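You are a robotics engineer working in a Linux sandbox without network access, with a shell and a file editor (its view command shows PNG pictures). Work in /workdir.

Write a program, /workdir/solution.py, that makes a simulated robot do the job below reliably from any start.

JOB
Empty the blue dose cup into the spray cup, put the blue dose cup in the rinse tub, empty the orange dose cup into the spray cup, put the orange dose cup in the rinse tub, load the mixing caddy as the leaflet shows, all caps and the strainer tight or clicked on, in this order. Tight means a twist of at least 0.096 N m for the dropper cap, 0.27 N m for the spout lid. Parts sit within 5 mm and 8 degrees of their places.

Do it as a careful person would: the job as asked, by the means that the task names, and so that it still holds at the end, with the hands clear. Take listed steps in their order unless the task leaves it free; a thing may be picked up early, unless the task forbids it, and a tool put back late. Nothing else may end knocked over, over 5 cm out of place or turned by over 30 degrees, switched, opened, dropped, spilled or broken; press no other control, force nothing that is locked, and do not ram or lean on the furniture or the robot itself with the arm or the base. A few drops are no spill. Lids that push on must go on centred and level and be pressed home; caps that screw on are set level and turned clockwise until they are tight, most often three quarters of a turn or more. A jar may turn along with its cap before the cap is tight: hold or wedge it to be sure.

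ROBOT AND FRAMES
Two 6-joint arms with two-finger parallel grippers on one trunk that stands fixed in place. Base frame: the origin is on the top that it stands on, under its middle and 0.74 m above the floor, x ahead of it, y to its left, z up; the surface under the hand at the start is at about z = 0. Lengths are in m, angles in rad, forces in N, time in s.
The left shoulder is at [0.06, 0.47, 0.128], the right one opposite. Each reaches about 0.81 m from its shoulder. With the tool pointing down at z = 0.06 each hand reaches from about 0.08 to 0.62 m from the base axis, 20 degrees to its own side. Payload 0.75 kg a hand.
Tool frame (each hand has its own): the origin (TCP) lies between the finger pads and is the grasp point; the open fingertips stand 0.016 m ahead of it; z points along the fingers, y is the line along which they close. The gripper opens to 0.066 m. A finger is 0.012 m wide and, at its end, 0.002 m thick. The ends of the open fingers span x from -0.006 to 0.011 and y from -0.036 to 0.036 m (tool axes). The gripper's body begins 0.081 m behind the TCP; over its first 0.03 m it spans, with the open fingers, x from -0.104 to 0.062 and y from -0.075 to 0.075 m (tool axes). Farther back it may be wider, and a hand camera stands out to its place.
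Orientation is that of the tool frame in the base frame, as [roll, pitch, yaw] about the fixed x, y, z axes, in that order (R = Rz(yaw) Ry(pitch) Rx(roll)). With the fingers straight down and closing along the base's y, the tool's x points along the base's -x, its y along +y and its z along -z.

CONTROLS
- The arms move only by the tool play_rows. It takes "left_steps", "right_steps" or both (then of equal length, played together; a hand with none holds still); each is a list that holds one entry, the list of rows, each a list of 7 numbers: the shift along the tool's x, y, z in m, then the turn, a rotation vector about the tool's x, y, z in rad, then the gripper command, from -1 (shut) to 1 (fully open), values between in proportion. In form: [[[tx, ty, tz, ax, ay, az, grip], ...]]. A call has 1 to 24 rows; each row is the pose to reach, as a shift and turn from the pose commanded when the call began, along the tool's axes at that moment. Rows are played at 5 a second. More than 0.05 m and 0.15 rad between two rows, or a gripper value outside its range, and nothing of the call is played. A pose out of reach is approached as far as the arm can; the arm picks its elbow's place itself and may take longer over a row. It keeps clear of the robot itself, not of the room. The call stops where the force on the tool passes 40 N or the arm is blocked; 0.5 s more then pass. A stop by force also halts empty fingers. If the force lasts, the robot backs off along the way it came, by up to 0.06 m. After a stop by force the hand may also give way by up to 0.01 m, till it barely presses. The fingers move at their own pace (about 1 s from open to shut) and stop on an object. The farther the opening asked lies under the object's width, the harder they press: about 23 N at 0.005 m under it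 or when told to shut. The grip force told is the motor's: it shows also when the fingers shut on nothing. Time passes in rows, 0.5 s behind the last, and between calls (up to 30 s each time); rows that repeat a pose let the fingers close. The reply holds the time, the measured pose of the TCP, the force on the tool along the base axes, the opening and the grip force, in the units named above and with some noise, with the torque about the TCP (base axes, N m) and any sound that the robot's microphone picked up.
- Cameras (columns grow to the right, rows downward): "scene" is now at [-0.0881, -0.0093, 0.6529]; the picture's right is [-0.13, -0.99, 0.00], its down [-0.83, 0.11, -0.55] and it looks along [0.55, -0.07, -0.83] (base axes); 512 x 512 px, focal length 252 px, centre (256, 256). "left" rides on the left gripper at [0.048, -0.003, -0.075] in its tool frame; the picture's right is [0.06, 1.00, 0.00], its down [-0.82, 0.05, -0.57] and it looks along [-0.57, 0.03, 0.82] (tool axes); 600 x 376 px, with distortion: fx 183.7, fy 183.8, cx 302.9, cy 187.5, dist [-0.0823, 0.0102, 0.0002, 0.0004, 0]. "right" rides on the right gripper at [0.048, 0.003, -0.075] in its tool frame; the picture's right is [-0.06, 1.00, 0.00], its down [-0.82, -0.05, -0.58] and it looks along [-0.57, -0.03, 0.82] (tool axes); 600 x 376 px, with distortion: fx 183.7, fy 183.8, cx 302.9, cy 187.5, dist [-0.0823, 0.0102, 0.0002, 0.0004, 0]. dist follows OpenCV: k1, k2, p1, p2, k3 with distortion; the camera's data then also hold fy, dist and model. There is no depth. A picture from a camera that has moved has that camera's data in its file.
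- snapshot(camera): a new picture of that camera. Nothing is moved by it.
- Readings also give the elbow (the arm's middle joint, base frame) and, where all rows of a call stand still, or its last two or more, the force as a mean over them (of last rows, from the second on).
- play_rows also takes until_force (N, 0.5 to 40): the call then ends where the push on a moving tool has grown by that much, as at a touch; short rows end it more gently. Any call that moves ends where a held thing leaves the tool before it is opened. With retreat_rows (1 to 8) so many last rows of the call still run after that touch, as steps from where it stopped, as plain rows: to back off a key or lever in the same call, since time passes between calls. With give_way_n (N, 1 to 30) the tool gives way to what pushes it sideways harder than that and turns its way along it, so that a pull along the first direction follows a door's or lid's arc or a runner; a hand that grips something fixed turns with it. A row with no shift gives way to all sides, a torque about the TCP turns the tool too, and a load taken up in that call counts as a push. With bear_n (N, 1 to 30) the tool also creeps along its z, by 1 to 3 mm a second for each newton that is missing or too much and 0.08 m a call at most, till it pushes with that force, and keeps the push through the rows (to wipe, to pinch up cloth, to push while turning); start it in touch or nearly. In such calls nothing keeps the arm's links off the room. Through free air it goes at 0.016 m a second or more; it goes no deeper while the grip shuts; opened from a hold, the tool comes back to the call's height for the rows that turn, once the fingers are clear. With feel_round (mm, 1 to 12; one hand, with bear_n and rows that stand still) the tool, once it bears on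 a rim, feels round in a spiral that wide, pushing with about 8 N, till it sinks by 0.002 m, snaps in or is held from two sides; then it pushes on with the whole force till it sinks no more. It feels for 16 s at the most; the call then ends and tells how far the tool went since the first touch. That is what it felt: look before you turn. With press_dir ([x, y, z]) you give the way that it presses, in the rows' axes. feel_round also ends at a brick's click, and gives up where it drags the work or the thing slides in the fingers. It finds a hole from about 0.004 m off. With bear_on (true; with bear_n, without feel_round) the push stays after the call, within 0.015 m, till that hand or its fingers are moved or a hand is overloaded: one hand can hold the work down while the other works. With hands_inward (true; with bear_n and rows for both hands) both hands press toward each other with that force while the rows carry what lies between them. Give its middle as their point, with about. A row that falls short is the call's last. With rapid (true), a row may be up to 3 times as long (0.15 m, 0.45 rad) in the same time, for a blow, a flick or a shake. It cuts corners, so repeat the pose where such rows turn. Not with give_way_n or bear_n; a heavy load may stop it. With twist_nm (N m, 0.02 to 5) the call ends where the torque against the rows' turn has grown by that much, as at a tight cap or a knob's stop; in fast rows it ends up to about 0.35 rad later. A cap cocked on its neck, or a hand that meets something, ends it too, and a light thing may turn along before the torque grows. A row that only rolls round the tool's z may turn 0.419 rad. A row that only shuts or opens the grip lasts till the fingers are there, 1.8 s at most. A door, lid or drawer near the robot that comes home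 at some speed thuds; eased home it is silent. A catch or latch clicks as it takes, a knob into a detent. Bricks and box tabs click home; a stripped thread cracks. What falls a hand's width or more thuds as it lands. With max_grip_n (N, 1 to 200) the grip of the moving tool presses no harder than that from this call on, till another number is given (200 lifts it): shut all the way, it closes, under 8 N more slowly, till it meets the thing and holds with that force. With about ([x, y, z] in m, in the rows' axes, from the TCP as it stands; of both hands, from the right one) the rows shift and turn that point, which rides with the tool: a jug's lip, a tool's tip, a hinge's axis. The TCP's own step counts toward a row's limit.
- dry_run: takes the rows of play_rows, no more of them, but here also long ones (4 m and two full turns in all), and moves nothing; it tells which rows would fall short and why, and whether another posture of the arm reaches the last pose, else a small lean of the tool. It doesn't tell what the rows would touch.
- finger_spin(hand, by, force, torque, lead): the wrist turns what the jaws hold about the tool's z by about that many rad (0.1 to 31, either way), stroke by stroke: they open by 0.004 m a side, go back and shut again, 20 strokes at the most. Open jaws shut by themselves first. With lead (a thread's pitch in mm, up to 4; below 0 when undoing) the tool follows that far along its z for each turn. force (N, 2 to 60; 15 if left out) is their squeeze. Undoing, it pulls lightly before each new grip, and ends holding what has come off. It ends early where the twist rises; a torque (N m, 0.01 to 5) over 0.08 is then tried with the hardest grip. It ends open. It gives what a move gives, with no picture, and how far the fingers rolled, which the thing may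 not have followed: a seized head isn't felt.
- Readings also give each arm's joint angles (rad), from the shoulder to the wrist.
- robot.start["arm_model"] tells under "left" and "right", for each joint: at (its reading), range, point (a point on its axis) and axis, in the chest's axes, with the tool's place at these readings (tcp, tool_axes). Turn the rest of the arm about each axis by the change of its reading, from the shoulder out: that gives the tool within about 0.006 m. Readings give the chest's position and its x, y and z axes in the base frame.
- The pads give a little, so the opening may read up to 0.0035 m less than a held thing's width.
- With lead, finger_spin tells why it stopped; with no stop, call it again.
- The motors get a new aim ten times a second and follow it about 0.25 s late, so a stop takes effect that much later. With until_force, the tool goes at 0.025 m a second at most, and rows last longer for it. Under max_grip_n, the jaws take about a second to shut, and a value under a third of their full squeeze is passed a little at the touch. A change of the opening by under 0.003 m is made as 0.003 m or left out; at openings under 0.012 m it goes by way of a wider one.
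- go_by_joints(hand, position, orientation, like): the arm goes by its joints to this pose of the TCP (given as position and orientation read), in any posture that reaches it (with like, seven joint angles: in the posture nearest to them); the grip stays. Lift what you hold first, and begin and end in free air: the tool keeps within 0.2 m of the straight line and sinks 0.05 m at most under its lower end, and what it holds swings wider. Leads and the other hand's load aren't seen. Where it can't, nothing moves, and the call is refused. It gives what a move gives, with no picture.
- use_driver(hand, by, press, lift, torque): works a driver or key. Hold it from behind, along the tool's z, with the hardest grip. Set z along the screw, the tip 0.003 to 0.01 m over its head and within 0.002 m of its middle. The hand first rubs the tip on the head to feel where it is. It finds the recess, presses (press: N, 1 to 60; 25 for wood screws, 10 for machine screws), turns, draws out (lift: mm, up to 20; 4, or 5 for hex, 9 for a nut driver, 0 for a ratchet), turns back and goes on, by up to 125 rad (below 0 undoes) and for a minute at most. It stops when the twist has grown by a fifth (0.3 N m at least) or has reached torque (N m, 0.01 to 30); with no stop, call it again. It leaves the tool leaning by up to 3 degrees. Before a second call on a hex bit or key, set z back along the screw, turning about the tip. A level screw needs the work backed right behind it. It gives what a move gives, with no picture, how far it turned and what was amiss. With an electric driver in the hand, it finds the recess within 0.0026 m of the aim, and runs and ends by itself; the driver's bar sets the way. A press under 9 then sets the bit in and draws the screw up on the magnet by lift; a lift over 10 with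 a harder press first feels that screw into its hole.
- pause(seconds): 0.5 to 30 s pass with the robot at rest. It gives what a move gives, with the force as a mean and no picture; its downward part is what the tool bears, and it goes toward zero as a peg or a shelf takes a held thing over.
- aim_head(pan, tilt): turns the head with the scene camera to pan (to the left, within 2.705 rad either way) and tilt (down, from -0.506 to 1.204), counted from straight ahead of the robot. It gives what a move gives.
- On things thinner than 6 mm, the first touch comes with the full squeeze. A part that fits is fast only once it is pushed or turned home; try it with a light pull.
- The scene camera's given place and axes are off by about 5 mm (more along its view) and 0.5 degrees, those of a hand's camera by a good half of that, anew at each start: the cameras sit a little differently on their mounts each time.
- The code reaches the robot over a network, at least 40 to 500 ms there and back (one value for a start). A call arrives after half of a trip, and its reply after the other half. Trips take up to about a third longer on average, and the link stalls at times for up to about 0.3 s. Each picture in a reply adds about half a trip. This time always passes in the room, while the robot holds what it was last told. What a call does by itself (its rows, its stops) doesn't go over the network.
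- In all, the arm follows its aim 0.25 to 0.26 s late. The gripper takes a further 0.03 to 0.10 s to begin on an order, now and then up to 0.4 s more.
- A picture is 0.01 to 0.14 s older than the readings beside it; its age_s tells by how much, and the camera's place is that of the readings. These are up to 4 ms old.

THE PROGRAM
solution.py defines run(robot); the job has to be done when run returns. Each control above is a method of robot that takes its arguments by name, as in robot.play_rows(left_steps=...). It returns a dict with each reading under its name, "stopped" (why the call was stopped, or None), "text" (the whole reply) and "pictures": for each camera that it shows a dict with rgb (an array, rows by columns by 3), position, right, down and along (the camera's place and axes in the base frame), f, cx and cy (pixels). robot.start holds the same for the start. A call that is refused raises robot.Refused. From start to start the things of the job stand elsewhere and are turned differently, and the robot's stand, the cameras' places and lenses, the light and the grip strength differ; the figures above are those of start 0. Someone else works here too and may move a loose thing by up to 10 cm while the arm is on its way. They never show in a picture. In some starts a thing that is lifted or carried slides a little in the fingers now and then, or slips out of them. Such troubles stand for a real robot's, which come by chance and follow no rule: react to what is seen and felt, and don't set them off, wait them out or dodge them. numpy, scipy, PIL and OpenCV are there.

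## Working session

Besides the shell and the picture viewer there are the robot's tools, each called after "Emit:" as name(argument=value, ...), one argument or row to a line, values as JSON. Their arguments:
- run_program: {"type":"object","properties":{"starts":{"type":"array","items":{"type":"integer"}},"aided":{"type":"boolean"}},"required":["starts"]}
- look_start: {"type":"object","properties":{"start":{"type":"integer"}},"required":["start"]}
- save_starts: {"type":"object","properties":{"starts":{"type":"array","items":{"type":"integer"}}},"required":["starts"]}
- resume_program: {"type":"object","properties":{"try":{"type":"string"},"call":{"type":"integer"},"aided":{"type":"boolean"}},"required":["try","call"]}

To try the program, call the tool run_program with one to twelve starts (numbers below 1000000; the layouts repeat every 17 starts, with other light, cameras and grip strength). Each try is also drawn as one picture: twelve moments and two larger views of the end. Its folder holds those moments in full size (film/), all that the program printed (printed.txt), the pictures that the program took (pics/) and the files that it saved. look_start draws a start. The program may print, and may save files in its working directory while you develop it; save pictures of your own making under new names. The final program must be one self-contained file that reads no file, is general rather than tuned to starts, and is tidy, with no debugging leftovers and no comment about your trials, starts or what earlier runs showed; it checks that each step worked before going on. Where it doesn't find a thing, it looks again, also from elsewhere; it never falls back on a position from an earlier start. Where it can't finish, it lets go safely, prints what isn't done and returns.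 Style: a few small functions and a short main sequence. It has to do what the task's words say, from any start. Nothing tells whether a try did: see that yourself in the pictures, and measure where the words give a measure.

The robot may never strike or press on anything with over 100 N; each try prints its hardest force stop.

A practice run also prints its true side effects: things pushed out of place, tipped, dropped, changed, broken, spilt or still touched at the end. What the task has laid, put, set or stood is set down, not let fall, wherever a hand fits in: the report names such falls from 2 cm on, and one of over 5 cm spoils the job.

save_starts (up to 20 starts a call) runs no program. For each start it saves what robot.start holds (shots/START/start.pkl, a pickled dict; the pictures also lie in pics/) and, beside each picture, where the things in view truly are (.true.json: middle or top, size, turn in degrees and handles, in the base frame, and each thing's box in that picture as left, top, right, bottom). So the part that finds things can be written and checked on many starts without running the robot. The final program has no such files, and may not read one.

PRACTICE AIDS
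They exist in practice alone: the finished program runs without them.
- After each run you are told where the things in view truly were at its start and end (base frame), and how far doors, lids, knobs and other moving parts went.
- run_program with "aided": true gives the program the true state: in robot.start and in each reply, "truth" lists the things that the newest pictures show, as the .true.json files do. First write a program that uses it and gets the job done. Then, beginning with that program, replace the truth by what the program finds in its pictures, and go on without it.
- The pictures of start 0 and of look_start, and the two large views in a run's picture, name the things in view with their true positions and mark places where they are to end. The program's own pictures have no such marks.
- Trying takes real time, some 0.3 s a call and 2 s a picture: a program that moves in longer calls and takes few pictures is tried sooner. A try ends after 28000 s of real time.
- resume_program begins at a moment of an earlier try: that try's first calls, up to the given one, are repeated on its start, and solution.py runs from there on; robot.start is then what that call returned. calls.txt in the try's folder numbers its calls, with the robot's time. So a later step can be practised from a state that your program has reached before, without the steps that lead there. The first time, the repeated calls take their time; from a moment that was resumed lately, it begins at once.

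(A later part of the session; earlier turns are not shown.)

```bash
cd /workdir; md5sum solution.py bak/solution_059.py; ls runs | tail -40; wc -l src/*.py solution.py
```

```text
07d464e0a4b36f21418253bdc4b1d29a  solution.py
07d464e0a4b36f21418253bdc4b1d29a  bak/solution_059.py
052_start143
052_start144
052_start145
052_start146
053_start130
054_start130
055_start147
055_start148
055_start149
055_start150
055_start151
055_start152
055_start153
055_start154
055_start155
055_start156
055_start157
055_start158
056_start153
057_start153
058_start145
058_start148
058_start151
058_start152
058_start153
058_start155
058_start156
058_start157
059_start159
059_start160
059_start161
059_start162
059_start163
059_start164
059_start165
059_start166
059_start167
059_start168
059_start169
059_start170
   153 src/p1_geometry.py
   187 src/p2_shapes.py
    73 src/p2b_things.py
   194 src/p3_vision.py
   508 src/p4_world.py
   242 src/p5_motion.py
   189 src/p6_looking.py
   485 src/p7_handling.py
   191 src/p8_closing.py
   115 src/p9_job.py
  2337 solution.py
  4674 total
```

```bash
cd /workdir; cat runs/059_start160/printed.txt; echo ------; cat runs/059_start167/printed.txt; ls runs/059_start160 runs/059_start167; ls runs/059_start167/pics | wc -l
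```

```text
Giving up, as neither hand can get at the orange cap. Not done: screw the orange cap on the reducer; keep the reducer in the caddy; screw the blue cap on the gloss; keep the gloss in the caddy; screw the black cap on the paint; keep the paint in the caddy; put the spray cup in the caddy; screw the spout lid on the spray cup; keep the spray cup in the caddy; click the strainer in; click the dust cap on; keep the reducer in the caddy; keep the gloss in the caddy; keep the paint in the caddy; keep the spray cup in the caddy; keep the blue dose cup in the rinse tub; keep the orange dose cup in the rinse tub
------
Giving up, as the capped spray cup is not where it was. Not done: keep the spray cup in the caddy; click the strainer in; click the dust cap on; keep the reducer in the caddy; keep the gloss in the caddy; keep the paint in the caddy; keep the spray cup in the caddy; keep the blue dose cup in the rinse tub; keep the orange dose cup in the rinse tub
runs/059_start160:
calls.txt
film
film.png
pics
printed.txt
solution.py

runs/059_start167:
calls.txt
film
film.png
pics
printed.txt
solution.py
562
```

View /workdir/runs/059_start160/film.png

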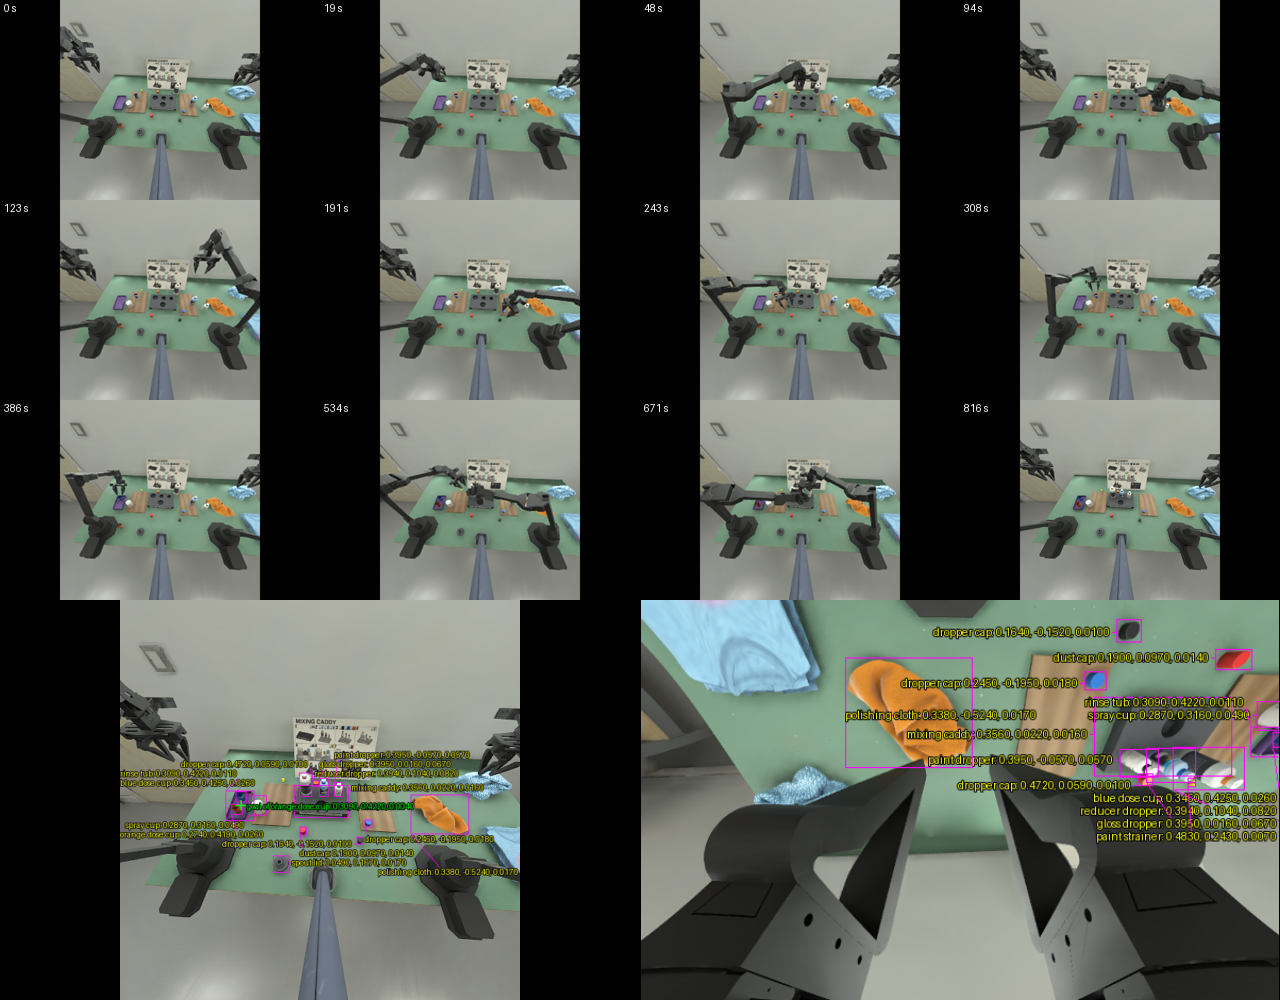

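View /workdir/runs/059_start167/film.png

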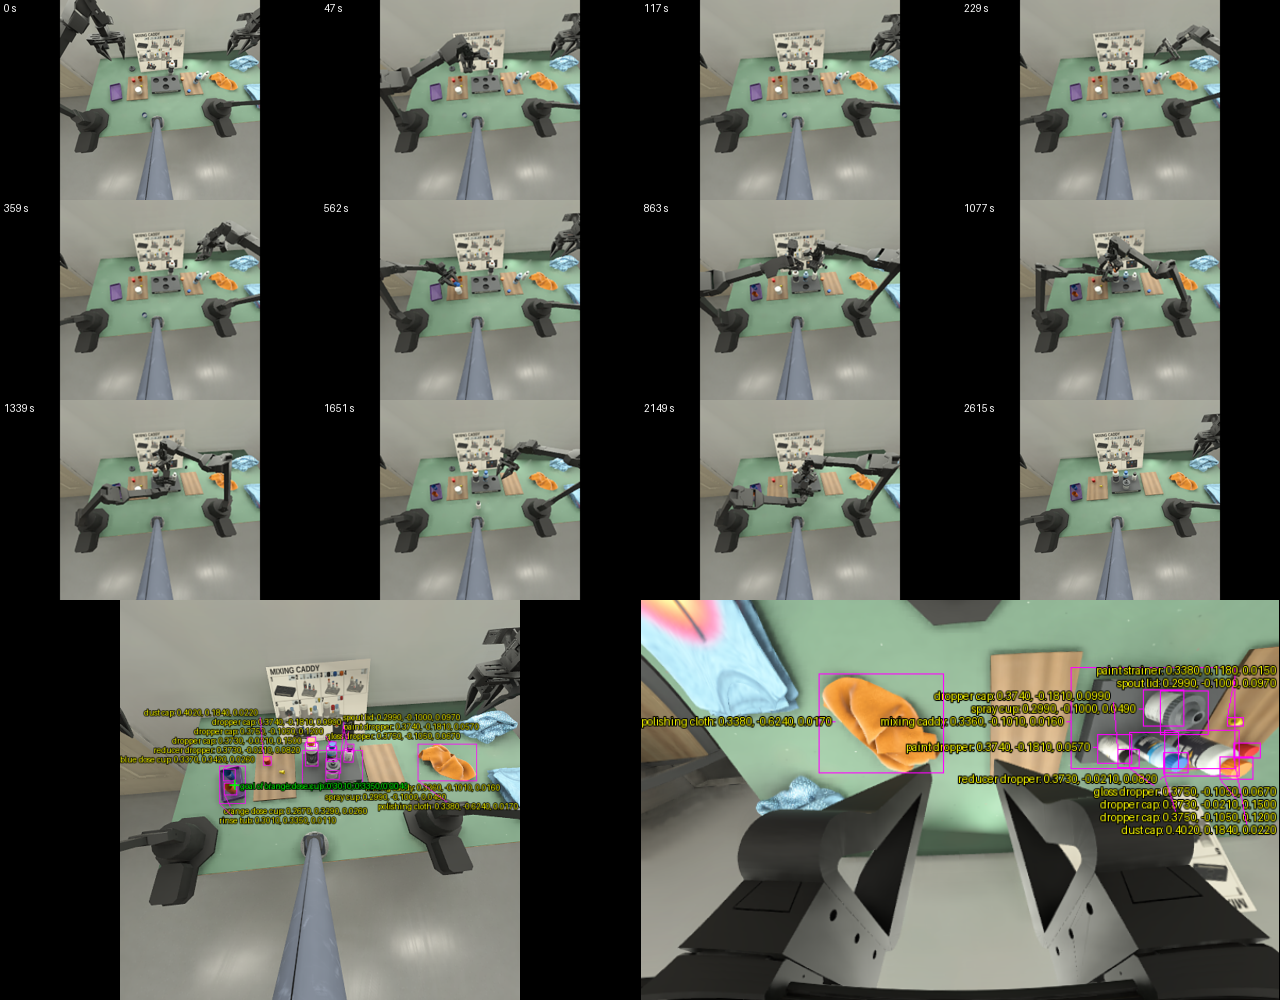

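```bash
cd /workdir; cat src/p7_handling.py
```

```text
# ---------------------------------------------------------------- choosing grips and places

PAD_MIDDLE, GRIP_SPREAD = 2.5 * MM, np.array([1.5 * MM, 0.5 * MM, 1.5 * MM, 1.5 * DEG, 3 * DEG, 1.5 * DEG])
FINGERTIPS, AJAR = shift(-3.5 * MM, 0, -0.016), 0.03
MIDDLE_OF_REACH = np.array([0.26, 0, 0])
AZIMUTHS = turn(Z, np.arange(0, 360, 10) * DEG)


@dataclass(eq=False)
class Grip:
    """The tool's pose on a round thing, the width between the fingers there, and how wide they open and how hard they press."""
    pose: np.ndarray
    width: float
    opening: float
    force: float
    cost: float


def grips(name, height, depth, leans, force=200, cost=0.0, slack=14):
    """Grips across a thing at a height in mm, which lies at a depth ahead of the TCP; the first lean on its axis is the best."""
    shape = SHAPES[name]
    width = 2 * np.interp(height * MM, shape.z, shape.r)
    return [Grip(shift(z=height * MM) @ turn(Y, np.pi + lean * DEG) @ shift(-PAD_MIDDLE * min(abs(lean) / 30, 1), 0, -depth * MM),
                 width, min(width + slack * MM, OPENING), force, cost + abs(lean - leans[0]) / 40) for lean in leans]


def end_grips(name, depth, slack=12):
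    """Grips on both ends of a thing that lies."""
    length = SHAPES[name].height
    return [Grip(shift(z=length / 2) @ turn(X, side * np.pi / 2) @ shift(-PAD_MIDDLE, 0, -depth * MM),
                 length, length + slack * MM, force=200, cost=2) for side in (1, -1)]


def cap_grips(name, height):
    return (grips(name, height - 8, 8, (0, 12, -12)) + grips(name, height - 6.5, 10, (30, -30, 45, -45, 60, -60), cost=1)
            + grips(name, height / 2, 10, (135, -135), cost=1) + end_grips(name, 8))


def bottle_grips(name, waist):
    return (grips(name, SHAPES[name].height / MM - 8, 8, (0, 15, -15, 30, -30))
            + grips(name, waist, 2, (50, -50, 65, -65, 40, -40), cost=1.5)
            + grips(name, 0.71 * waist, 8, (70, -70, 90, -90, 115, -115, 50, -50), cost=2, slack=10)
            + grips(name, 0.5 * waist, 8, (70, -70, 90, -90, 115, -115), cost=2, slack=10))


GRIPS = {
    **{state + name: bottle_grips(state + name, waist) for name, waist in zip(BOTTLES, (92, 72, 58)) for state in ("", "capped ")},
    **{name: cap_grips(name, 19) for name in DROPPER_CAPS},
    **{name: grips(name, 29, 6, (40, 30, -40, -30, -55, 15, 0), force=7) for name in DOSE_CUPS},
    "spray cup": grips("spray cup", 68, 4, (0, 15, -15, 30, -30, 45, -45), force=14),
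    "capped spray cup": grips("capped spray cup", 99, 10, (0, 12, -12, 25, -25, 40, -40)),
    "spout lid": grips("spout lid", 28, 11, (0, 12, -12, 25, -25)),
    "strainer": (grips("strainer", 18.5, 12, (45, -45, 55, -55, 35, -35, 0, 80, -80, 100, -100, 135, -135), slack=11)
                 + end_grips("strainer", 13, slack=9)),
    "dust cap": cap_grips("dust cap", 28),
}


@dataclass
class Seat:
    """Where a thing belongs: a pose on another thing, or on the table, and how far it goes in after the first touch."""
    base: Thing
    offset: np.ndarray
    depth: float = 0.0

    @property
    def pose(self):
        return self.base.pose @ self.offset if self.base else self.offset

    def moved(self, step):
        return Seat(self.base, self.offset @ step, self.depth)

    def miss(self, thing):
        """Where a thing's foot is, seen from the seat."""
        return (inverse(self.pose) @ thing.pose)[:3, 3]

    def holds(self, thing):
        miss, lean = self.miss(thing), tilt_of(inverse(self.pose) @ thing.pose)
        most_miss, most_lean = (4 * MM, 6 * DEG) if self.depth else (15 * MM, 15 * DEG)
        return norm(miss[:2]) < most_miss and -9 * MM < miss[Z] < 3.5 * MM and lean < most_lean and not thing.holder


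@contextmanager
def imagined(thing, seat):
    """Has a thing on a seat for the time being."""
    kept = thing.anchor, thing.holder, thing.base
    thing.anchor, thing.holder, thing.base = seat.offset @ inverse(thing.local_pose) @ thing.anchor, None, seat.base
    yield
    thing.anchor, thing.holder, thing.base = kept


def posture_cost(q):
    """Low where the joints are far from their limits and the wrist is not wound up; high at the limits, endless beyond."""
    spare = limit_room(q)
    cost = 0.25 * q[..., 3] ** 2 + 0.06 * q[..., 5] ** 2 + 2 * np.maximum(0.45 - spare, 0) + 6 * (spare < 0)
    return np.where(spare > -0.03, cost, np.inf)


def tightness_cost(gaps):
    return np.where(gaps > 0.5 * MM, 0.4 / np.maximum(gaps / MM, 0.5) ** 0.5, np.inf)


def holding_costs(world, arm, thing, seat, hold, opening):
    """For each azimuth of a hold, how awkward it is to have a thing on a seat, to back off from it and to lift it."""
    tools = seat.pose @ AZIMUTHS @ hold
    q = arm.joints_to(np.array([tools, tools @ shift(z=-0.05), shift(z=0.02 + seat.depth) @ tools]))
    costs = posture_cost(q[0]) + np.where(limit_room(q[1:]).min(0) > -0.05, 0, np.inf)
    lever = norm(seat.pose[:2, 2] * (hold[2, 3] - 0.44 * thing.shape.height)) * (thing.name.endswith(BOTTLES) and lies(seat.pose))
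    costs += np.where((tilt_of(tools) > 100 * DEG) & (lever < 0.022), 8 * tools[:, 2, 1] ** 2 + 120 * lever, np.inf)
    fine = np.isfinite(costs)
    if fine.any():
        gaps = room(world, arm, q[:, fine], opening, without=[thing]) - [[0], [4 * MM], [2 * MM]]
        costs[fine] += tightness_cost(gaps.min(0)) + 2 * (arm.body_gap(q[1, fine], opening) < SAFE_BODY_GAP)
    return costs + world.whims() + world.whims(len(costs)) / 2


def gripped_at(thing, arm, grip):
    """The tool's pose on a thing in a grip: as it is if the arm holds it so, else as it should be."""
    return inverse(thing.local_pose) if thing.holder is arm and grip is arm.grip else grip.pose


def grip_costs(world, thing, seat):
    """How awkward it is to hold a thing on a seat, for each arm, grip and azimuth."""
    return np.array([[holding_costs(world, arm, thing, seat, gripped_at(thing, arm, grip), grip.opening) + grip.cost / 2
                      for grip in GRIPS[thing.name]] for arm in world.arms])


@dataclass
class Hold:
    """An arm with a grip at one azimuth of a thing, or at several in the order of a clockwise turn."""
    arm: Arm
    grip: Grip
    poses: np.ndarray
    slant: float = 0.0


def standoff(distance, slant):
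    """The tool drawn back from a thing, straight or at a slant along the gap between the fingers."""
    return shift(distance * np.sin(slant), 0, -distance * np.cos(slant))


def taking_costs(world, thing):
    """How awkward it is, for each arm and grip, to take a thing from where it is; if it is held, only that grip is to be had."""
    if thing.holder:
        return np.where([[arm is thing.holder and grip is arm.grip for grip in GRIPS[thing.name]] for arm in world.arms], 0, np.inf)
    return grip_costs(world, thing, Seat(None, thing.pose)).min(-1)


def choose_hold(world, thing, later_costs):
    """The best hold on a thing where it is, given what each arm and grip will cost later on; None if there is none."""
    costs = grip_costs(world, thing, Seat(None, thing.pose)) + later_costs[..., None]
    for arm, number, azimuth in zip(*np.unravel_index(cheapest(costs.ravel())[:40], costs.shape)):
        grip = GRIPS[thing.name][number]
        if world.arms[arm].is_allowed(thing.pose @ AZIMUTHS[azimuth] @ grip.pose, grip.opening, 6 * MM):
            return Hold(world.arms[arm], grip, AZIMUTHS[azimuth] @ grip.pose)
    return None


def free_seats(world, thing, near):
    """Resting poses on the bare table and the boards, with room around them, those near a place first."""
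    spots = grid(np.arange(0.13, 0.45, 0.02), np.arange(-0.34, 0.35, 0.02), [0])
    floors = world.floor_under(spots[:, None] + (thing.shape.radius + 0.012) * circle(12))
    spots = spots[(np.ptp(floors, axis=1) == 0) & (floors[:, 0] < 0.01)]
    gaps = clearance(spots[:, None] + UP * 0.025 + thing.shape.radius * circle(12), world.obstacles(thing)).min(1)
    spots = spots[np.argsort(norm(spots[:, :2] - near) - 6 * gaps)[:np.sum(gaps > 0.015)]]
    for _ in range(6):
        if len(spots):
            yield Seat(None, world.resting(thing, spots[:1], False)[0])
            spots = spots[norm(spots - spots[0]) > 0.06]


def stopover_seats(world, thing):
    """Free seats near the middle; a thing that does not stand may also be laid down, with any heading."""
    seats = list(free_seats(world, thing, (0.27, np.clip(thing.middle[Y], -0.1, 0.1))))
    spots = np.array([[*seat.pose[:2, 3], heading] for seat in seats for heading in np.arange(0, 360, 90) * DEG])
    poses = world.resting(thing, spots.reshape(-1, 3), True)
    skins = carry(poses, thing.shape.skin)
    free = (np.ptp(world.floor_under(skins), axis=1) == 0) & (clearance(skins, world.obstacles(thing)).min(1) > 0.012)
    lying = [Seat(None, pose) for pose in poses[free][:12]]
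    return seats * (thing.name != "strainer") + lying * bool(lies(thing.pose) or thing.name == "strainer")


def stopover(world, thing, final_costs):
    """A seat to which a thing can be brought and from which it can be gripped so as to go on, with each grip's cost there."""
    seats, first_costs = stopover_seats(world, thing), taking_costs(world, thing)
    costs = [grip_costs(world, thing, seat).min(-1) for seat in seats]
    totals = [(first_costs + cost).min() + min((cost + final_costs).min(), 50) + tilt_of(seat.pose)
              for seat, cost in zip(seats, costs)]
    if not np.isfinite(min(totals, default=np.inf)):
        raise Trouble(f"neither hand can take the {thing.name} anywhere")
    return seats[np.argmin(totals)], costs[np.argmin(totals)]


def turned_seat(world, arm, thing, seat):
    """The seat, spun about its axis so that the arm gets the held thing there best."""
    hold = inverse(thing.local_pose)
    costs = holding_costs(world, arm, thing, seat, hold, arm.grip.opening)
    if not np.isfinite(costs.min()):
        raise Trouble(f"the {arm.name} arm cannot bring the {thing.name} to its place")
    return seat.moved(AZIMUTHS[np.argmin(costs + 0.15 * effort(arm.q, arm.joints_to(seat.pose @ AZIMUTHS @ hold)))])


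# ---------------------------------------------------------------- picking and placing

def confirm(cell, arm, thing, *around):
    """Looks from where the hand is and makes sure that a thing, and others if in view, are still there; tells how far it has moved."""
    before, shares = thing.middle, cell.look(arm, thing, *around)
    moved = norm(thing.middle - before)
    for seen in (thing, *around):
        share = max(shares.get(part, part not in thing.stack()) for part in seen.stack())
        if share < FOUND_SHARE or moved > 0.015 and not thing.holder:
            seen.doubted = True
            raise Trouble(f"the {seen.name} is not where it was")
    return moved


def approach(cell, thing, hold):
    """Brings the open fingers round a thing, looking on the way."""
    arm = hold.arm
    arm.opening = hold.grip.opening
    travel(cell.world, arm, arm.joints_to(thing.pose @ hold.poses @ standoff(0.05, hold.slant)))
    confirm(cell, arm, thing)
    arm.settle(thing.pose @ hold.poses @ standoff(0.026, hold.slant), 1.5 * MM)
    confirm(cell, arm, thing)
    arm.settle(thing.pose @ hold.poses, 0.8 * MM)


def squeeze(arm, thing, grip):
    arm.set_fingers(0, grip.force)
    if not -6 * MM < arm.width - grip.width < 3 * MM:
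        raise Trouble(f"the fingers did not get the {thing.name}")


def pick(cell, thing, hold):
    """Grips a thing, which centres it between the fingers, and lifts it; if it slides far, it is put back."""
    arm, grip = hold.arm, hold.grip
    approach(cell, thing, hold)
    base, height = thing.base, thing.middle[Z]
    error = gap(arm.tool, thing.pose @ hold.poses) * (1, 0, 1, 0, 1, 0)
    squeeze(arm, thing, grip)
    thing.put(arm.tool @ nudge(error) @ inverse(hold.poses), GRIP_SPREAD, arm)
    arm.grip = grip
    arm.glide(shift(z=0.02) @ arm.tool)
    if confirm(cell, arm, thing) > 0.011:
        arm.glide(shift(z=height - thing.middle[Z]) @ arm.tool, 0.004, free=False)
        let_go(cell, thing, base)
        raise Trouble(f"the {thing.name} slides in the fingers")


def tool_for(thing, seat, height):
    """The tool's pose at which the held thing is at a height over its seat."""
    return shift(z=height) @ seat.pose @ inverse(thing.local_pose)


def lower(thing, seat):
    """Lowers a held thing step by step; false if it meets something before it is on its seat."""
    arm = thing.holder
    arm.settle(tool_for(thing, seat, seat.depth + 2.5 * MM), 0.6 * MM if seat.depth else 1.5 * MM, thing.local_pose[:3, 3])
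    for height in [*np.arange(seat.depth - 5 * MM, MM, -9 * MM), -2 * MM]:
        for further in 0, 1.5 * MM, 3 * MM:
            arm.glide(tool_for(thing, seat, height - further), 0.004, free=False)
            if (thing.pose - seat.pose)[Z, 3] < max(height, 0) + 3 * MM:
                break
        else:
            return False
    return True


def set_down(cell, thing, seat):
    """Carries a held thing over a seat, lines it up, with the other hand's camera if it has to fit, and lowers it."""
    world, arm, helper, postures = cell.world, thing.holder, thing.holder.partner, []
    thing.goal = seat = turned_seat(world, arm, thing, seat)
    around = [seat.base] if seat.base else []
    travel(world, arm, arm.joints_to(tool_for(thing, seat, seat.depth + 0.02)))
    for attempt in range(7):
        confirm(cell, arm, thing, *around)
        if seat.depth:
            arm.settle(tool_for(thing, seat, seat.depth + 6 * MM), MM, thing.local_pose[:3, 3])
            if attempt < 2:
                with suppress(Trouble):
                    cell.aim(helper, seat.pose[:3, 3] + UP * seat.depth, 0.07 + thing.shape.reach, postures)
                    postures.append(helper.q)
            if cell.look(helper if postures else arm).get(thing, 1) < MISSED_SHARE:
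                raise Trouble(f"the {thing.name} is not where the hand should have it")
        arrived = lower(thing, seat.moved(shift(*(attempt > 1) * MM * circle(5)[attempt % 5])))
        for base in around:
            base.jostle()
        if arrived:
            return
        arm.glide(tool_for(thing, seat, seat.depth + 6 * MM))
    raise Trouble(f"the {thing.name} does not go onto its place")


def back_off(arm, opening, slant=0):
    """Takes the strain out of the arm, opens the fingers and draws them away."""
    arm.follow([arm.q], free=False)
    arm.set_fingers(opening)
    arm.glide(arm.tool @ standoff(0.04, slant), 0.01)


def let_go(cell, thing, base=None):
    arm = thing.holder
    thing.put(thing.pose, spread(1.2 * MM, 2 * MM, 2 * DEG, 2 * DEG), base=base)
    if thing.rides:
        thing.put(base.pose @ shift(z=thing.local_pose[Z, 3]), spread(0.4 * MM, 2 * MM, DEG, 0), base=base)
        base.jostle()
    back_off(arm, arm.grip.opening)
    confirm(cell, arm, thing)
    cell.rest()


def hover(cell, arm, thing, hold):
    """Brings the fingertips to just above a place on a thing, and shuts them after a look between them."""
    arm.opening = AJAR
    travel(cell.world, arm, arm.joints_to(shift(z=0.025) @ thing.pose @ hold))
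    confirm(cell, arm, thing)
    arm.set_fingers(0)
    arm.settle(shift(z=3 * MM) @ thing.pose @ hold, MM)


def lift_off(cell, arm):
    arm.glide(shift(z=0.03) @ arm.tool, 0.01)
    arm.opening = OPENING
    cell.rest()


def rolling_tools(thing, side):
    """Paths on which the edge of the fingertips rolls a lying thing to one side, for some postures of the hand."""
    shape = thing.shape
    belly = along(carry(thing.pose, UP[None] * shape.z[shape.r > 0.95 * shape.radius].mean())[0], UP, side)
    for first, lean, roll in grid([-25, -10, 5], [25, 15, 35], [0, 180]) * DEG:
        angles = np.linspace(first, 30 * DEG, 6)
        edges = belly @ shift(shape.radius * (angles - first + np.sin(angles)), 0, shape.radius * np.cos(angles))
        yield edges @ turn(Y, np.pi + lean) @ shift(6.5 * MM) @ turn(Z, roll) @ FINGERTIPS


def roll_away(cell, thing):
    """Rolls a thing that lies where no hand can take it a little toward the side with more room."""
    world, side = cell.world, unit(np.cross(thing.pose[:3, 2], UP))
    skin, walls, inward = carry(thing.pose, thing.shape.skin), world.obstacles(thing), MIDDLE_OF_REACH - thing.middle
    side = max((side, -side), key=lambda way: clearance(skin + 0.015 * way, walls).mean() + way @ inward / 100)
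    plans = list(product(rolling_tools(thing, side) if lies(thing.pose) else [], world.arms))
    paths = [(arm, arm.joints_to(tools)) for tools, arm in plans]
    costs = [posture_cost(q).max() + tightness_cost(room(world, arm, q, AJAR, without=[thing]).min()) for arm, q in paths]
    for tools, arm in (plans[number] for number in cheapest(costs + np.arange(len(plans)) / 10 + world.whims(len(plans)))):
        if arm.is_allowed(tools[0], AJAR, 3 * MM):
            holds = inverse(thing.pose) @ tools
            hover(cell, arm, thing, holds[0])
            arm.go(arm.joints_to(shift(z=-1.5 * MM) @ thing.pose @ holds), 0.003, push=-3 * UP)
            thing.put(shift(*thing.shape.radius * side) @ thing.pose, world.resting_spread(thing, 5 * MM))
            lift_off(cell, arm)
            return find(cell, thing)
    raise Trouble(f"neither hand can get at the {thing.name}")


def first_hold(world, thing, later_costs):
    """The best hold for what is to come, or else one that gets a thing to a stopover; None if there is neither."""
    with suppress(Trouble):
        return choose_hold(world, thing, later_costs) or choose_hold(world, thing, stopover(world, thing, later_costs)[1])
    return None


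def take_for(cell, thing, later_costs):
    """Gets a thing into a hand, with a grip that suits what is to come; sets it down and grips anew if need be."""
    world = cell.world
    for _ in range(7):
        costs = later_costs()
        if not thing.holder:
            hold = first_hold(world, thing, costs)
            if not hold:
                roll_away(cell, thing)
                continue
            pick(cell, thing, hold)
        if np.isfinite(taking_costs(world, thing) + costs).any():
            return
        set_down(cell, thing, stopover(world, thing, costs)[0])
        let_go(cell, thing)
    raise Trouble(f"no grip on the {thing.name} suits")


def put(cell, thing, seat):
    """Brings a thing to a seat, unless it is there already."""
    if not seat.holds(thing):
        take_for(cell, thing, lambda: grip_costs(cell.world, thing, seat).min(-1))
        set_down(cell, thing, seat)
        let_go(cell, thing, seat.base)
    if not seat.holds(thing):
        raise Trouble(f"the {thing.name} does not sit right")


def keep(cell, thing, seat):
    """Looks whether a thing is still on its seat, and puts it back if not."""
    find(cell, thing)
    cell.rest()
    put(cell, thing, seat)


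def make_room(cell, thing, cost):
    """Moves a thing to a free seat if what is to be done with it costs much, and much less there."""
    world, cost_here = cell.world, cost()
    if cost_here < 6:
        return
    best, taking = (cost_here - 2, None), taking_costs(world, thing)
    for seat in free_seats(world, thing, MIDDLE_OF_REACH[:2]):
        with imagined(thing, seat):
            total = cost() + (taking + grip_costs(world, thing, seat).min(-1)).min() / 4
        if total < best[0]:
            best = total, seat
    if best[1]:
        put(cell, thing, best[1])


# ---------------------------------------------------------------- pouring

POUR_TILTS = np.arange(0, 126, 12.5) * DEG


def pouring_tools(dose, cup, hold, heading, side):
    """The tool's poses as a dose cup tips, toward a heading and over a side of its rim, into the cup's mouth."""
    mouth = carry(cup.pose, UP[None] * cup.shape.height)[0] + UP * cup.shape.radius * np.sin(tilt_of(cup.pose)) / 2
    heights = 17 * MM + 43 * MM * np.maximum(np.cos(POUR_TILTS), 0) ** 2
    lips = (shift(*mouth) @ turn(Z, heading))[..., None, :, :] @ shift(-6 * MM, 0, heights) @ turn(Y, POUR_TILTS)
    return lips @ (shift(-dose.shape.radius, 0, -dose.shape.height) @ turn(Z, side) @ hold)[..., None, :, :]


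def plan_pour(world, arm, dose, cup, hold, width):
    """The cost, heading and side of the best pour with a hold; the liquid runs out between the fingers."""
    closing = np.arctan2(hold[1, 1], hold[0, 1])
    heading, side = grid(np.arange(0, 360, 15) * DEG, np.array([60, 90, 120, -60, -90, -120]) * DEG - closing).T
    q = arm.joints_to(pouring_tools(dose, cup, hold, heading, side))
    costs = posture_cost(q).max(-1) + np.where(np.abs(np.diff(q, axis=1)).max((1, 2)) < 0.6, 0, np.inf) + np.cos(side + closing) ** 2
    plans = [(np.inf, None, None)]
    for best in cheapest(costs)[:20]:
        spare = room(world, arm, q[best], width, (dose, inverse(hold))).min()
        if spare > 2 * MM:
            plans.append((costs[best] + 6 * (spare < 4.5 * MM), heading[best], side[best]))
        if spare > 4.5 * MM:
            break
    return min(plans, key=lambda plan: plan[0])


def pouring_costs(world, dose, cup):
    return np.array([[plan_pour(world, arm, dose, cup, gripped_at(dose, arm, grip), grip.width)[0] for grip in GRIPS[dose.name]]
                     for arm in world.arms])


def pour(cell, dose, cup):
    """Tips a held dose cup over the cup, looking while it is still too upright to run, lets it drain and tips it back."""
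    world, arm = cell.world, dose.holder
    cost, *way = plan_pour(world, arm, dose, cup, inverse(dose.local_pose), arm.width)
    if not np.isfinite(cost):
        raise Trouble(f"the {dose.name} cannot be tipped over the {cup.name}")

    def path():
        return arm.joints_to(pouring_tools(dose, cup, inverse(dose.local_pose), *way))

    travel(world, arm, arm.joints_to(shift(z=0.012) @ arm.tool_at(path()[0])))
    confirm(cell, arm, dose, cup)
    try:
        arm.go(path()[:4], 0.015)
        confirm(cell, arm, dose, cup)
        arm.settle(arm.tool_at(path()[3]), 2 * MM)
        arm.go(path()[4:], 0.008)
        cell.robot.pause(seconds=5)
        confirm(cell, arm, dose)
        cup.refill(4 * MM)
        if tilt_of(dose.pose) < 105 * DEG:
            raise Trouble(f"the {dose.name} did not tip far enough")
    finally:
        arm.go(path()[effort(arm.q, path()).argmin()::-1], 0.02)


def empty(cell, dose, cup, next_seat):
    """Empties a dose cup into the cup, if possible with a grip that also gets it to its next seat."""
    world = cell.world

    def costs():
        return pouring_costs(world, dose, cup) + np.minimum(grip_costs(world, dose, next_seat).min(-1), 10)

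    if not dose.holder:
        make_room(cell, cup, lambda: costs().min())
    take_for(cell, dose, costs)
    pour(cell, dose, cup)
```

```bash
cd /workdir; cat src/p9_job.py src/p8_closing.py
```

```text
# ---------------------------------------------------------------- the job

TRIES = 6


def height_over_floor(world, thing):
    skin = carry(thing.pose, thing.shape.skin)
    return (skin[:, Z] - world.floor_under(skin)).min()


def park(cell, thing):
    """Puts a held thing down by touch, on a free seat if it can get there."""
    world, arm = cell.world, thing.holder
    with suppress(Trouble):
        seat = turned_seat(world, arm, thing, stopover(world, thing, 0)[0])
        travel(world, arm, arm.joints_to(tool_for(thing, seat, 0.025)))
    height = height_over_floor(world, thing) + 5 * MM
    with suppress(Trouble):
        lower(thing, Seat(None, shift(z=-height) @ thing.pose, height))
    with suppress(Trouble):
        let_go(cell, thing)
    thing.doubted = True
    with suppress(Trouble):
        find(cell, thing)


def recover(cell, keep_load):
    """Frees the hands from what they touch and takes them out of the way, with a load that they still have or after parking it."""
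    world = cell.world
    for arm in sorted(cell.arms, key=lambda arm: -arm.tool[2, 3]):
        load = world.load_of(arm)
        if load and arm.width < 0.6 * arm.grip.width:
            load.put(shift(z=-height_over_floor(world, load)) @ load.pose, spread(4 * MM, 2 * MM, 3 * DEG, 0))
            load.doubted, load, arm.opening = True, None, arm.grip.opening
        with suppress(Trouble):
            if load and keep_load:
                load.loosen(SLIDE_SPREAD)
                raised = arm.joints_to(shift(z=0.04) @ arm.tool)
                travel(world, arm, *(raised * (share, 1, 1, 1, 1, 1) for share in (0.4, 0.7, 1)))
                cell.look(arm, load)
            elif not load and room(world, arm, arm.q) < 0.01:
                back_off(arm, max(arm.width + 0.014, arm.opening))
    cell.rest()
    for arm in cell.arms:
        if world.load_of(arm) and not keep_load:
            park(cell, world.load_of(arm))


def review(cell, needed):
    """Looks for the things that a step needs if they are in doubt, and for all others that pictures did not bear out."""
    for thing in list(cell.world.things.values()):
        if thing in needed and not thing.known or thing.doubted and not thing.holder:
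            try:
                find(cell, thing)
            except Trouble:
                if thing in needed:
                    raise
    cell.rest()


def attempt(cell, action, *arguments):
    """Does a step; after a mishap it frees the hands, looks where the things are, and tries again."""
    things = [item.base if isinstance(item, Seat) else item for item in arguments]
    for failures in range(TRIES):
        cell.world.whim = max(failures - 1, 0)
        try:
            if failures:
                recover(cell, keep_load=failures % 3)
            review(cell, things)
            return action(cell, *arguments)
        except (Trouble, cell.robot.Refused) as trouble:
            reason = trouble
            for thing in things:
                thing.doubted = True
    raise Trouble(reason)


def steps_of_job(world):
    """The steps in their order, each as its words, an action and the action's arguments."""
    cup, caddy, tub = world["spray cup"], world["caddy"], world["rinse tub"]
    seats = {name: Seat(caddy, shift(x, y, floor), caddy.shape.height - floor) for name, (x, y, _, floor) in HOLES.items()}
    seats.update({name: Seat(tub, shift(x, 0, FLOOR_HEIGHTS[tub.name])) for name, x in zip(DOSE_CUPS, (0.035, -0.035))})

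    def placing(name, action=put):
        return f"{action.__name__} the {name} in the {seats[name].base.name}", action, world[name], seats[name]

    for name in DOSE_CUPS:
        yield f"empty the {name}", empty, world[name], cup, seats[name]
        yield placing(name)
    for jars in BOTTLES, [cup.name]:
        yield from map(placing, jars)
        for name in jars:
            yield f"screw the {THREADS[name].cap} on the {name}", close, world[name], world[THREADS[name].cap]
            yield placing(name, keep)
    spout = SHAPES["capped spray cup"].height
    yield "click the strainer in", click_on, world["strainer"], Seat(cup, shift(z=spout - 8.5 * MM), 8.5 * MM)
    yield "click the dust cap on", click_on, world["dust cap"], Seat(cup, shift(z=spout - 9 * MM), 18 * MM)
    yield from (placing(name, keep) for name in seats)


def run(robot):
    cell = Cell(robot)
    steps = list(steps_of_job(cell.world))
    try:
        survey(cell)
        while steps:
            attempt(cell, *steps[0][1:])
            steps.pop(0)
    except (Trouble, robot.Refused) as trouble:
        with suppress(robot.Refused):
            recover(cell, keep_load=False)
        print(f"Giving up, as {trouble}. Not done: " + "; ".join(step[0] for step in steps))
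    cell.rest()


# ---------------------------------------------------------------- screwing and clicking

STROKE_AZIMUTHS, FEED_PER_AZIMUTH = 11, 0.12 * MM


def side_grips(name, heights):
    return [grip for height in heights for grip in grips(name, height, 8, (60, 50, 70, 80, -60, -70, -80, -90))]


def twist_grips(name, height, depth):
    return grips(name, height, depth, (0, 10, -10, 20, -20), slack=10) + grips(name, height, depth, (30, -30), cost=1.2, slack=10)


SIDE_GRIPS = {"reducer": side_grips("reducer", (55, 80, 105)), "gloss": side_grips("gloss", (45, 62, 80)),
              "paint": side_grips("paint", (38, 48, 60)), "spray cup": side_grips("spray cup", (38, 47, 56))}
TWIST_GRIPS = {**{name: twist_grips(name, 12, 8) for name in DROPPER_CAPS},
               "spout lid": twist_grips("spout lid", 7, 9)}


def longest_run(fine):
    """The longest row of fine azimuths, clockwise."""
    runs = np.split(np.arange(2 * len(fine)), np.nonzero(~np.tile(fine, 2))[0])
    return max((run[fine[run % len(fine)]] for run in runs), key=len)[::-1] % len(fine)


def has_room(world, arm, q, grip, *touched):
    """Whether an open hand keeps off all things but some; after failures it may come nearer to them."""
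    return room(world, arm, q, grip.opening, without=touched) > (1.5 - world.whim / 2) * MM


def twist_choices(world, arm, jar, cap):
    """For each grip on a cap: joint readings at all azimuths, which of them are possible, and the arm's surface there."""
    for grip in TWIST_GRIPS[cap.name]:
        q = arm.joints_to(cap.pose @ AZIMUTHS @ grip.pose)
        fine = limit_room(q) > 0
        if fine.sum() > 2:
            fine[fine] = has_room(world, arm, q[fine], grip, jar, cap) & (arm.body_gap(q[fine], grip.opening) > SAFE_BODY_GAP)
            yield grip, fine, np.concatenate([carry(pose, shape.skin) for shape, pose in arm.bodies(q, grip.opening)[:-1]], -2)


def side_holds(world, arm, jar, cap):
    """The least awkward ways to hold a jar by its side, a few for each grip, with their joint readings and costs."""
    for grip in SIDE_GRIPS[jar.name]:
        tools = jar.pose @ AZIMUTHS @ grip.pose
        q = arm.joints_to(np.array([tools, tools @ shift(z=-0.045)]))
        fine = np.nonzero((limit_room(q) > 0).all(0))[0]
        if len(fine):
            q = q[:, fine]
            costs = posture_cost(q[0]) / 2 + np.interp(arm.body_gap(q, grip.opening).min(0), (8 * MM, 20 * MM), (2, 0)) + world.whims()
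            for best in cheapest(np.where(has_room(world, arm, q, grip, jar, cap).all(0), costs, np.inf))[:5:2]:
                yield Hold(arm, grip, AZIMUTHS[fine[best]] @ grip.pose), q[0, best], costs[best]


def plan_twist(world, jar, cap):
    """One arm's hold on a jar and the other's on its cap that leave room for long strokes."""
    best = (-np.inf, None, None)
    for twister, holder in (world.arms, world.arms[::-1]):
        choices = list(twist_choices(world, twister, jar, cap))
        for hold, q, hold_cost in side_holds(world, holder, jar, cap):
            bodies = holder.bodies(q, hold.grip.width)[:-1]
            for grip, fine, skin in choices:
                costs = grip.cost + hold_cost + world.whims()
                if 2 * np.log(np.clip(len(longest_run(fine)), 1, STROKE_AZIMUTHS)) - costs <= best[0]:
                    continue
                gaps = np.zeros(len(fine))
                gaps[fine] = clearance(skin[fine], bodies).min(-1)
                for margin, bonus in ((25 * MM, 0), (15 * MM, -0.7), (7 * MM, -2)):
                    run = longest_run(gaps > margin)[:STROKE_AZIMUTHS]
                    score = 2 * np.log(len(run)) - costs + bonus if len(run) > 2 else -np.inf
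                    if score > best[0]:
                        best = score, hold, Hold(twister, grip, AZIMUTHS[run] @ grip.pose)
    return best


def entry_to(world, cap, twist):
    """The azimuth of a twisting hold, and the slant, at which the hand has most room to come and go."""
    number, slant = grid(np.arange(len(twist.poses)), np.array([0, 20, -20, 35, -35, 50, -50]) * DEG).T
    tools = cap.pose @ twist.poses[number.astype(int)]
    q = twist.arm.joints_to(tools @ standoff(np.array([[0.02], [0.05]]), slant))
    gaps = np.minimum(room(world, twist.arm, q, twist.grip.opening, without=[cap]), 8 * MM + 0.3 * np.minimum(limit_room(q), 0)).min(0)
    best = np.argmax(gaps - 2 * MM * np.abs(slant) - 0.03 * MM * np.abs(number - number.mean()))
    return int(number[best]), slant[best]


def swing(cap, twist, goal):
    """Turns the open hand round the cap to one of its azimuths."""
    q = twist.arm.joints_to(cap.pose @ twist.poses)
    now = effort(twist.arm.q, q).argmin()
    twist.arm.go(q[np.linspace(now, goal, abs(goal - now) + 1).round().astype(int)], 0.03)


def stroke(cell, cap, twist, count, upright, torque):
    """Grips the cap and turns it through a number of azimuths, easing it toward a pose; true if its torque was reached."""
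    arm = twist.arm
    swing(cap, twist, 0)
    confirm(cell, arm, cap)
    arm.settle(cap.pose @ twist.poses[0], 1.2 * MM)
    squeeze(arm, cap, twist.grip)
    way_back = gap(cap.pose, upright) * (1, 1, 0, 1, 1, 0)
    way_back *= min(0.7, 2 * MM / (norm(way_back[:2]) + 1e-9))
    shares = np.linspace(0, 1, count + 1)[1:, None]
    tools = cap.pose @ nudge(shares * way_back) @ shift(z=-FEED_PER_AZIMUTH * np.arange(count)) @ twist.poses[1:count + 1]
    resisted = not arm.follow(subdivided([arm.q, *arm.joints_to(tools)], 0.032)[:21], free=False, twist_nm=torque)
    if resisted and "torque" not in arm.stopped:
        raise Trouble(f"the {arm.name} arm was stopped: {arm.stopped}")
    arm.follow([arm.q], free=False)
    arm.set_fingers(twist.grip.opening)
    cap.turned += count * 10 * DEG
    cap.jostle()
    confirm(cell, arm, cap)
    return resisted


def screw_on(cell, jar, cap):
    """Holds a jar with one hand and turns the cap on it with the other, until it resists in two strokes running."""
    world, upright = cell.world, along(cap.pose[:3, 3], jar.pose[:3, 2], cap.pose[:3, 0])
    _, hold, twist = plan_twist(world, jar, cap)
    if not hold:
        raise Trouble(f"there is no room for both hands at the {jar.name}")
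    approach(cell, jar, hold)
    squeeze(hold.arm, jar, hold.grip)
    jar.jostle()
    entry, twist.slant = entry_to(world, cap, twist)
    approach(cell, cap, Hold(twist.arm, twist.grip, twist.poses[entry], twist.slant))
    resisted, enough = 0, cap.turned + 1200 * DEG
    while resisted < 2 and cap.turned < enough:
        count = min(len(twist.poses) - 1, 3 if resisted else STROKE_AZIMUTHS)
        resisted = (resisted + 1) * stroke(cell, cap, twist, count, upright, THREADS[jar.name].torque)
    swing(cap, twist, entry)
    for hand in twist, hold:
        back_off(hand.arm, hand.grip.opening, hand.slant)
        world.unsettle(jar)
        cell.look(hand.arm, jar, cap)
        cell.rest(hand.arm)
    overlap = jar.shape.height - Seat(jar, np.eye(4)).miss(cap)[Z]
    if resisted < 2 or (cap.turned < 270 * DEG and overlap < THREADS[jar.name].tight - 2.5 * MM):
        raise Trouble(f"the {cap.name} does not get tight")


def close(cell, jar, cap):
    """Sets a cap on its jar, where both hands can get at it, and screws it tight; the two are then one thing."""
    world, overlap = cell.world, THREADS[jar.name].loose
    seat = Seat(jar, shift(z=jar.shape.height - overlap), overlap)

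    def cost():
        with imagined(cap, seat):
            return 5.5 - plan_twist(world, jar, cap)[0]

    if cap.base is not jar:
        cap.turned = 0
        if not cap.holder:
            make_room(cell, jar, cost)
    if not cap.turned:
        put(cell, cap, seat)
    screw_on(cell, jar, cap)
    jar.name = "capped " + jar.name
    world.unsettle(jar)
    del world.things[cap.name]


def press(cell, part, snapped):
    """Pushes on a part's top with the shut fingertips, harder and harder until it has snapped home."""
    world = cell.world
    holds = [shift(z=part.shape.height) @ turn(Y, np.pi + lean * DEG) @ FINGERTIPS for lean in (0, 12, -12, 24, -24)]
    costs = np.array([[holding_costs(world, arm, part, Seat(None, part.pose), hold, AJAR) + number / 2
                       for number, hold in enumerate(holds)] for arm in world.arms])
    if not np.isfinite(costs.min()):
        raise Trouble(f"neither hand can press on the {part.name}")
    side, number, azimuth = np.unravel_index(costs.argmin(), costs.shape)
    arm, hold = world.arms[side], AZIMUTHS[azimuth] @ holds[number]
    hover(cell, arm, part, hold)
    for force in 8, 14, 19, 24, 28:
        home = snapped()
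        arm.go([arm.joints_to(shift(z=-2 * MM) @ part.pose @ hold)], 0.004, push=-force * UP)
        if home:
            break
    part.jostle()
    lift_off(cell, arm)


def click_on(cell, part, seat):
    """Sets a part in its place and presses it home; pictures cannot show that, so a snap must have been heard."""
    listener = cell.arms[0]
    before = listener.snaps
    put(cell, part, seat)
    press(cell, part, lambda: listener.snaps > before)
    if not listener.snaps:
        raise Trouble(f"the {part.name} does not click on")
    listener.snaps = 0
```

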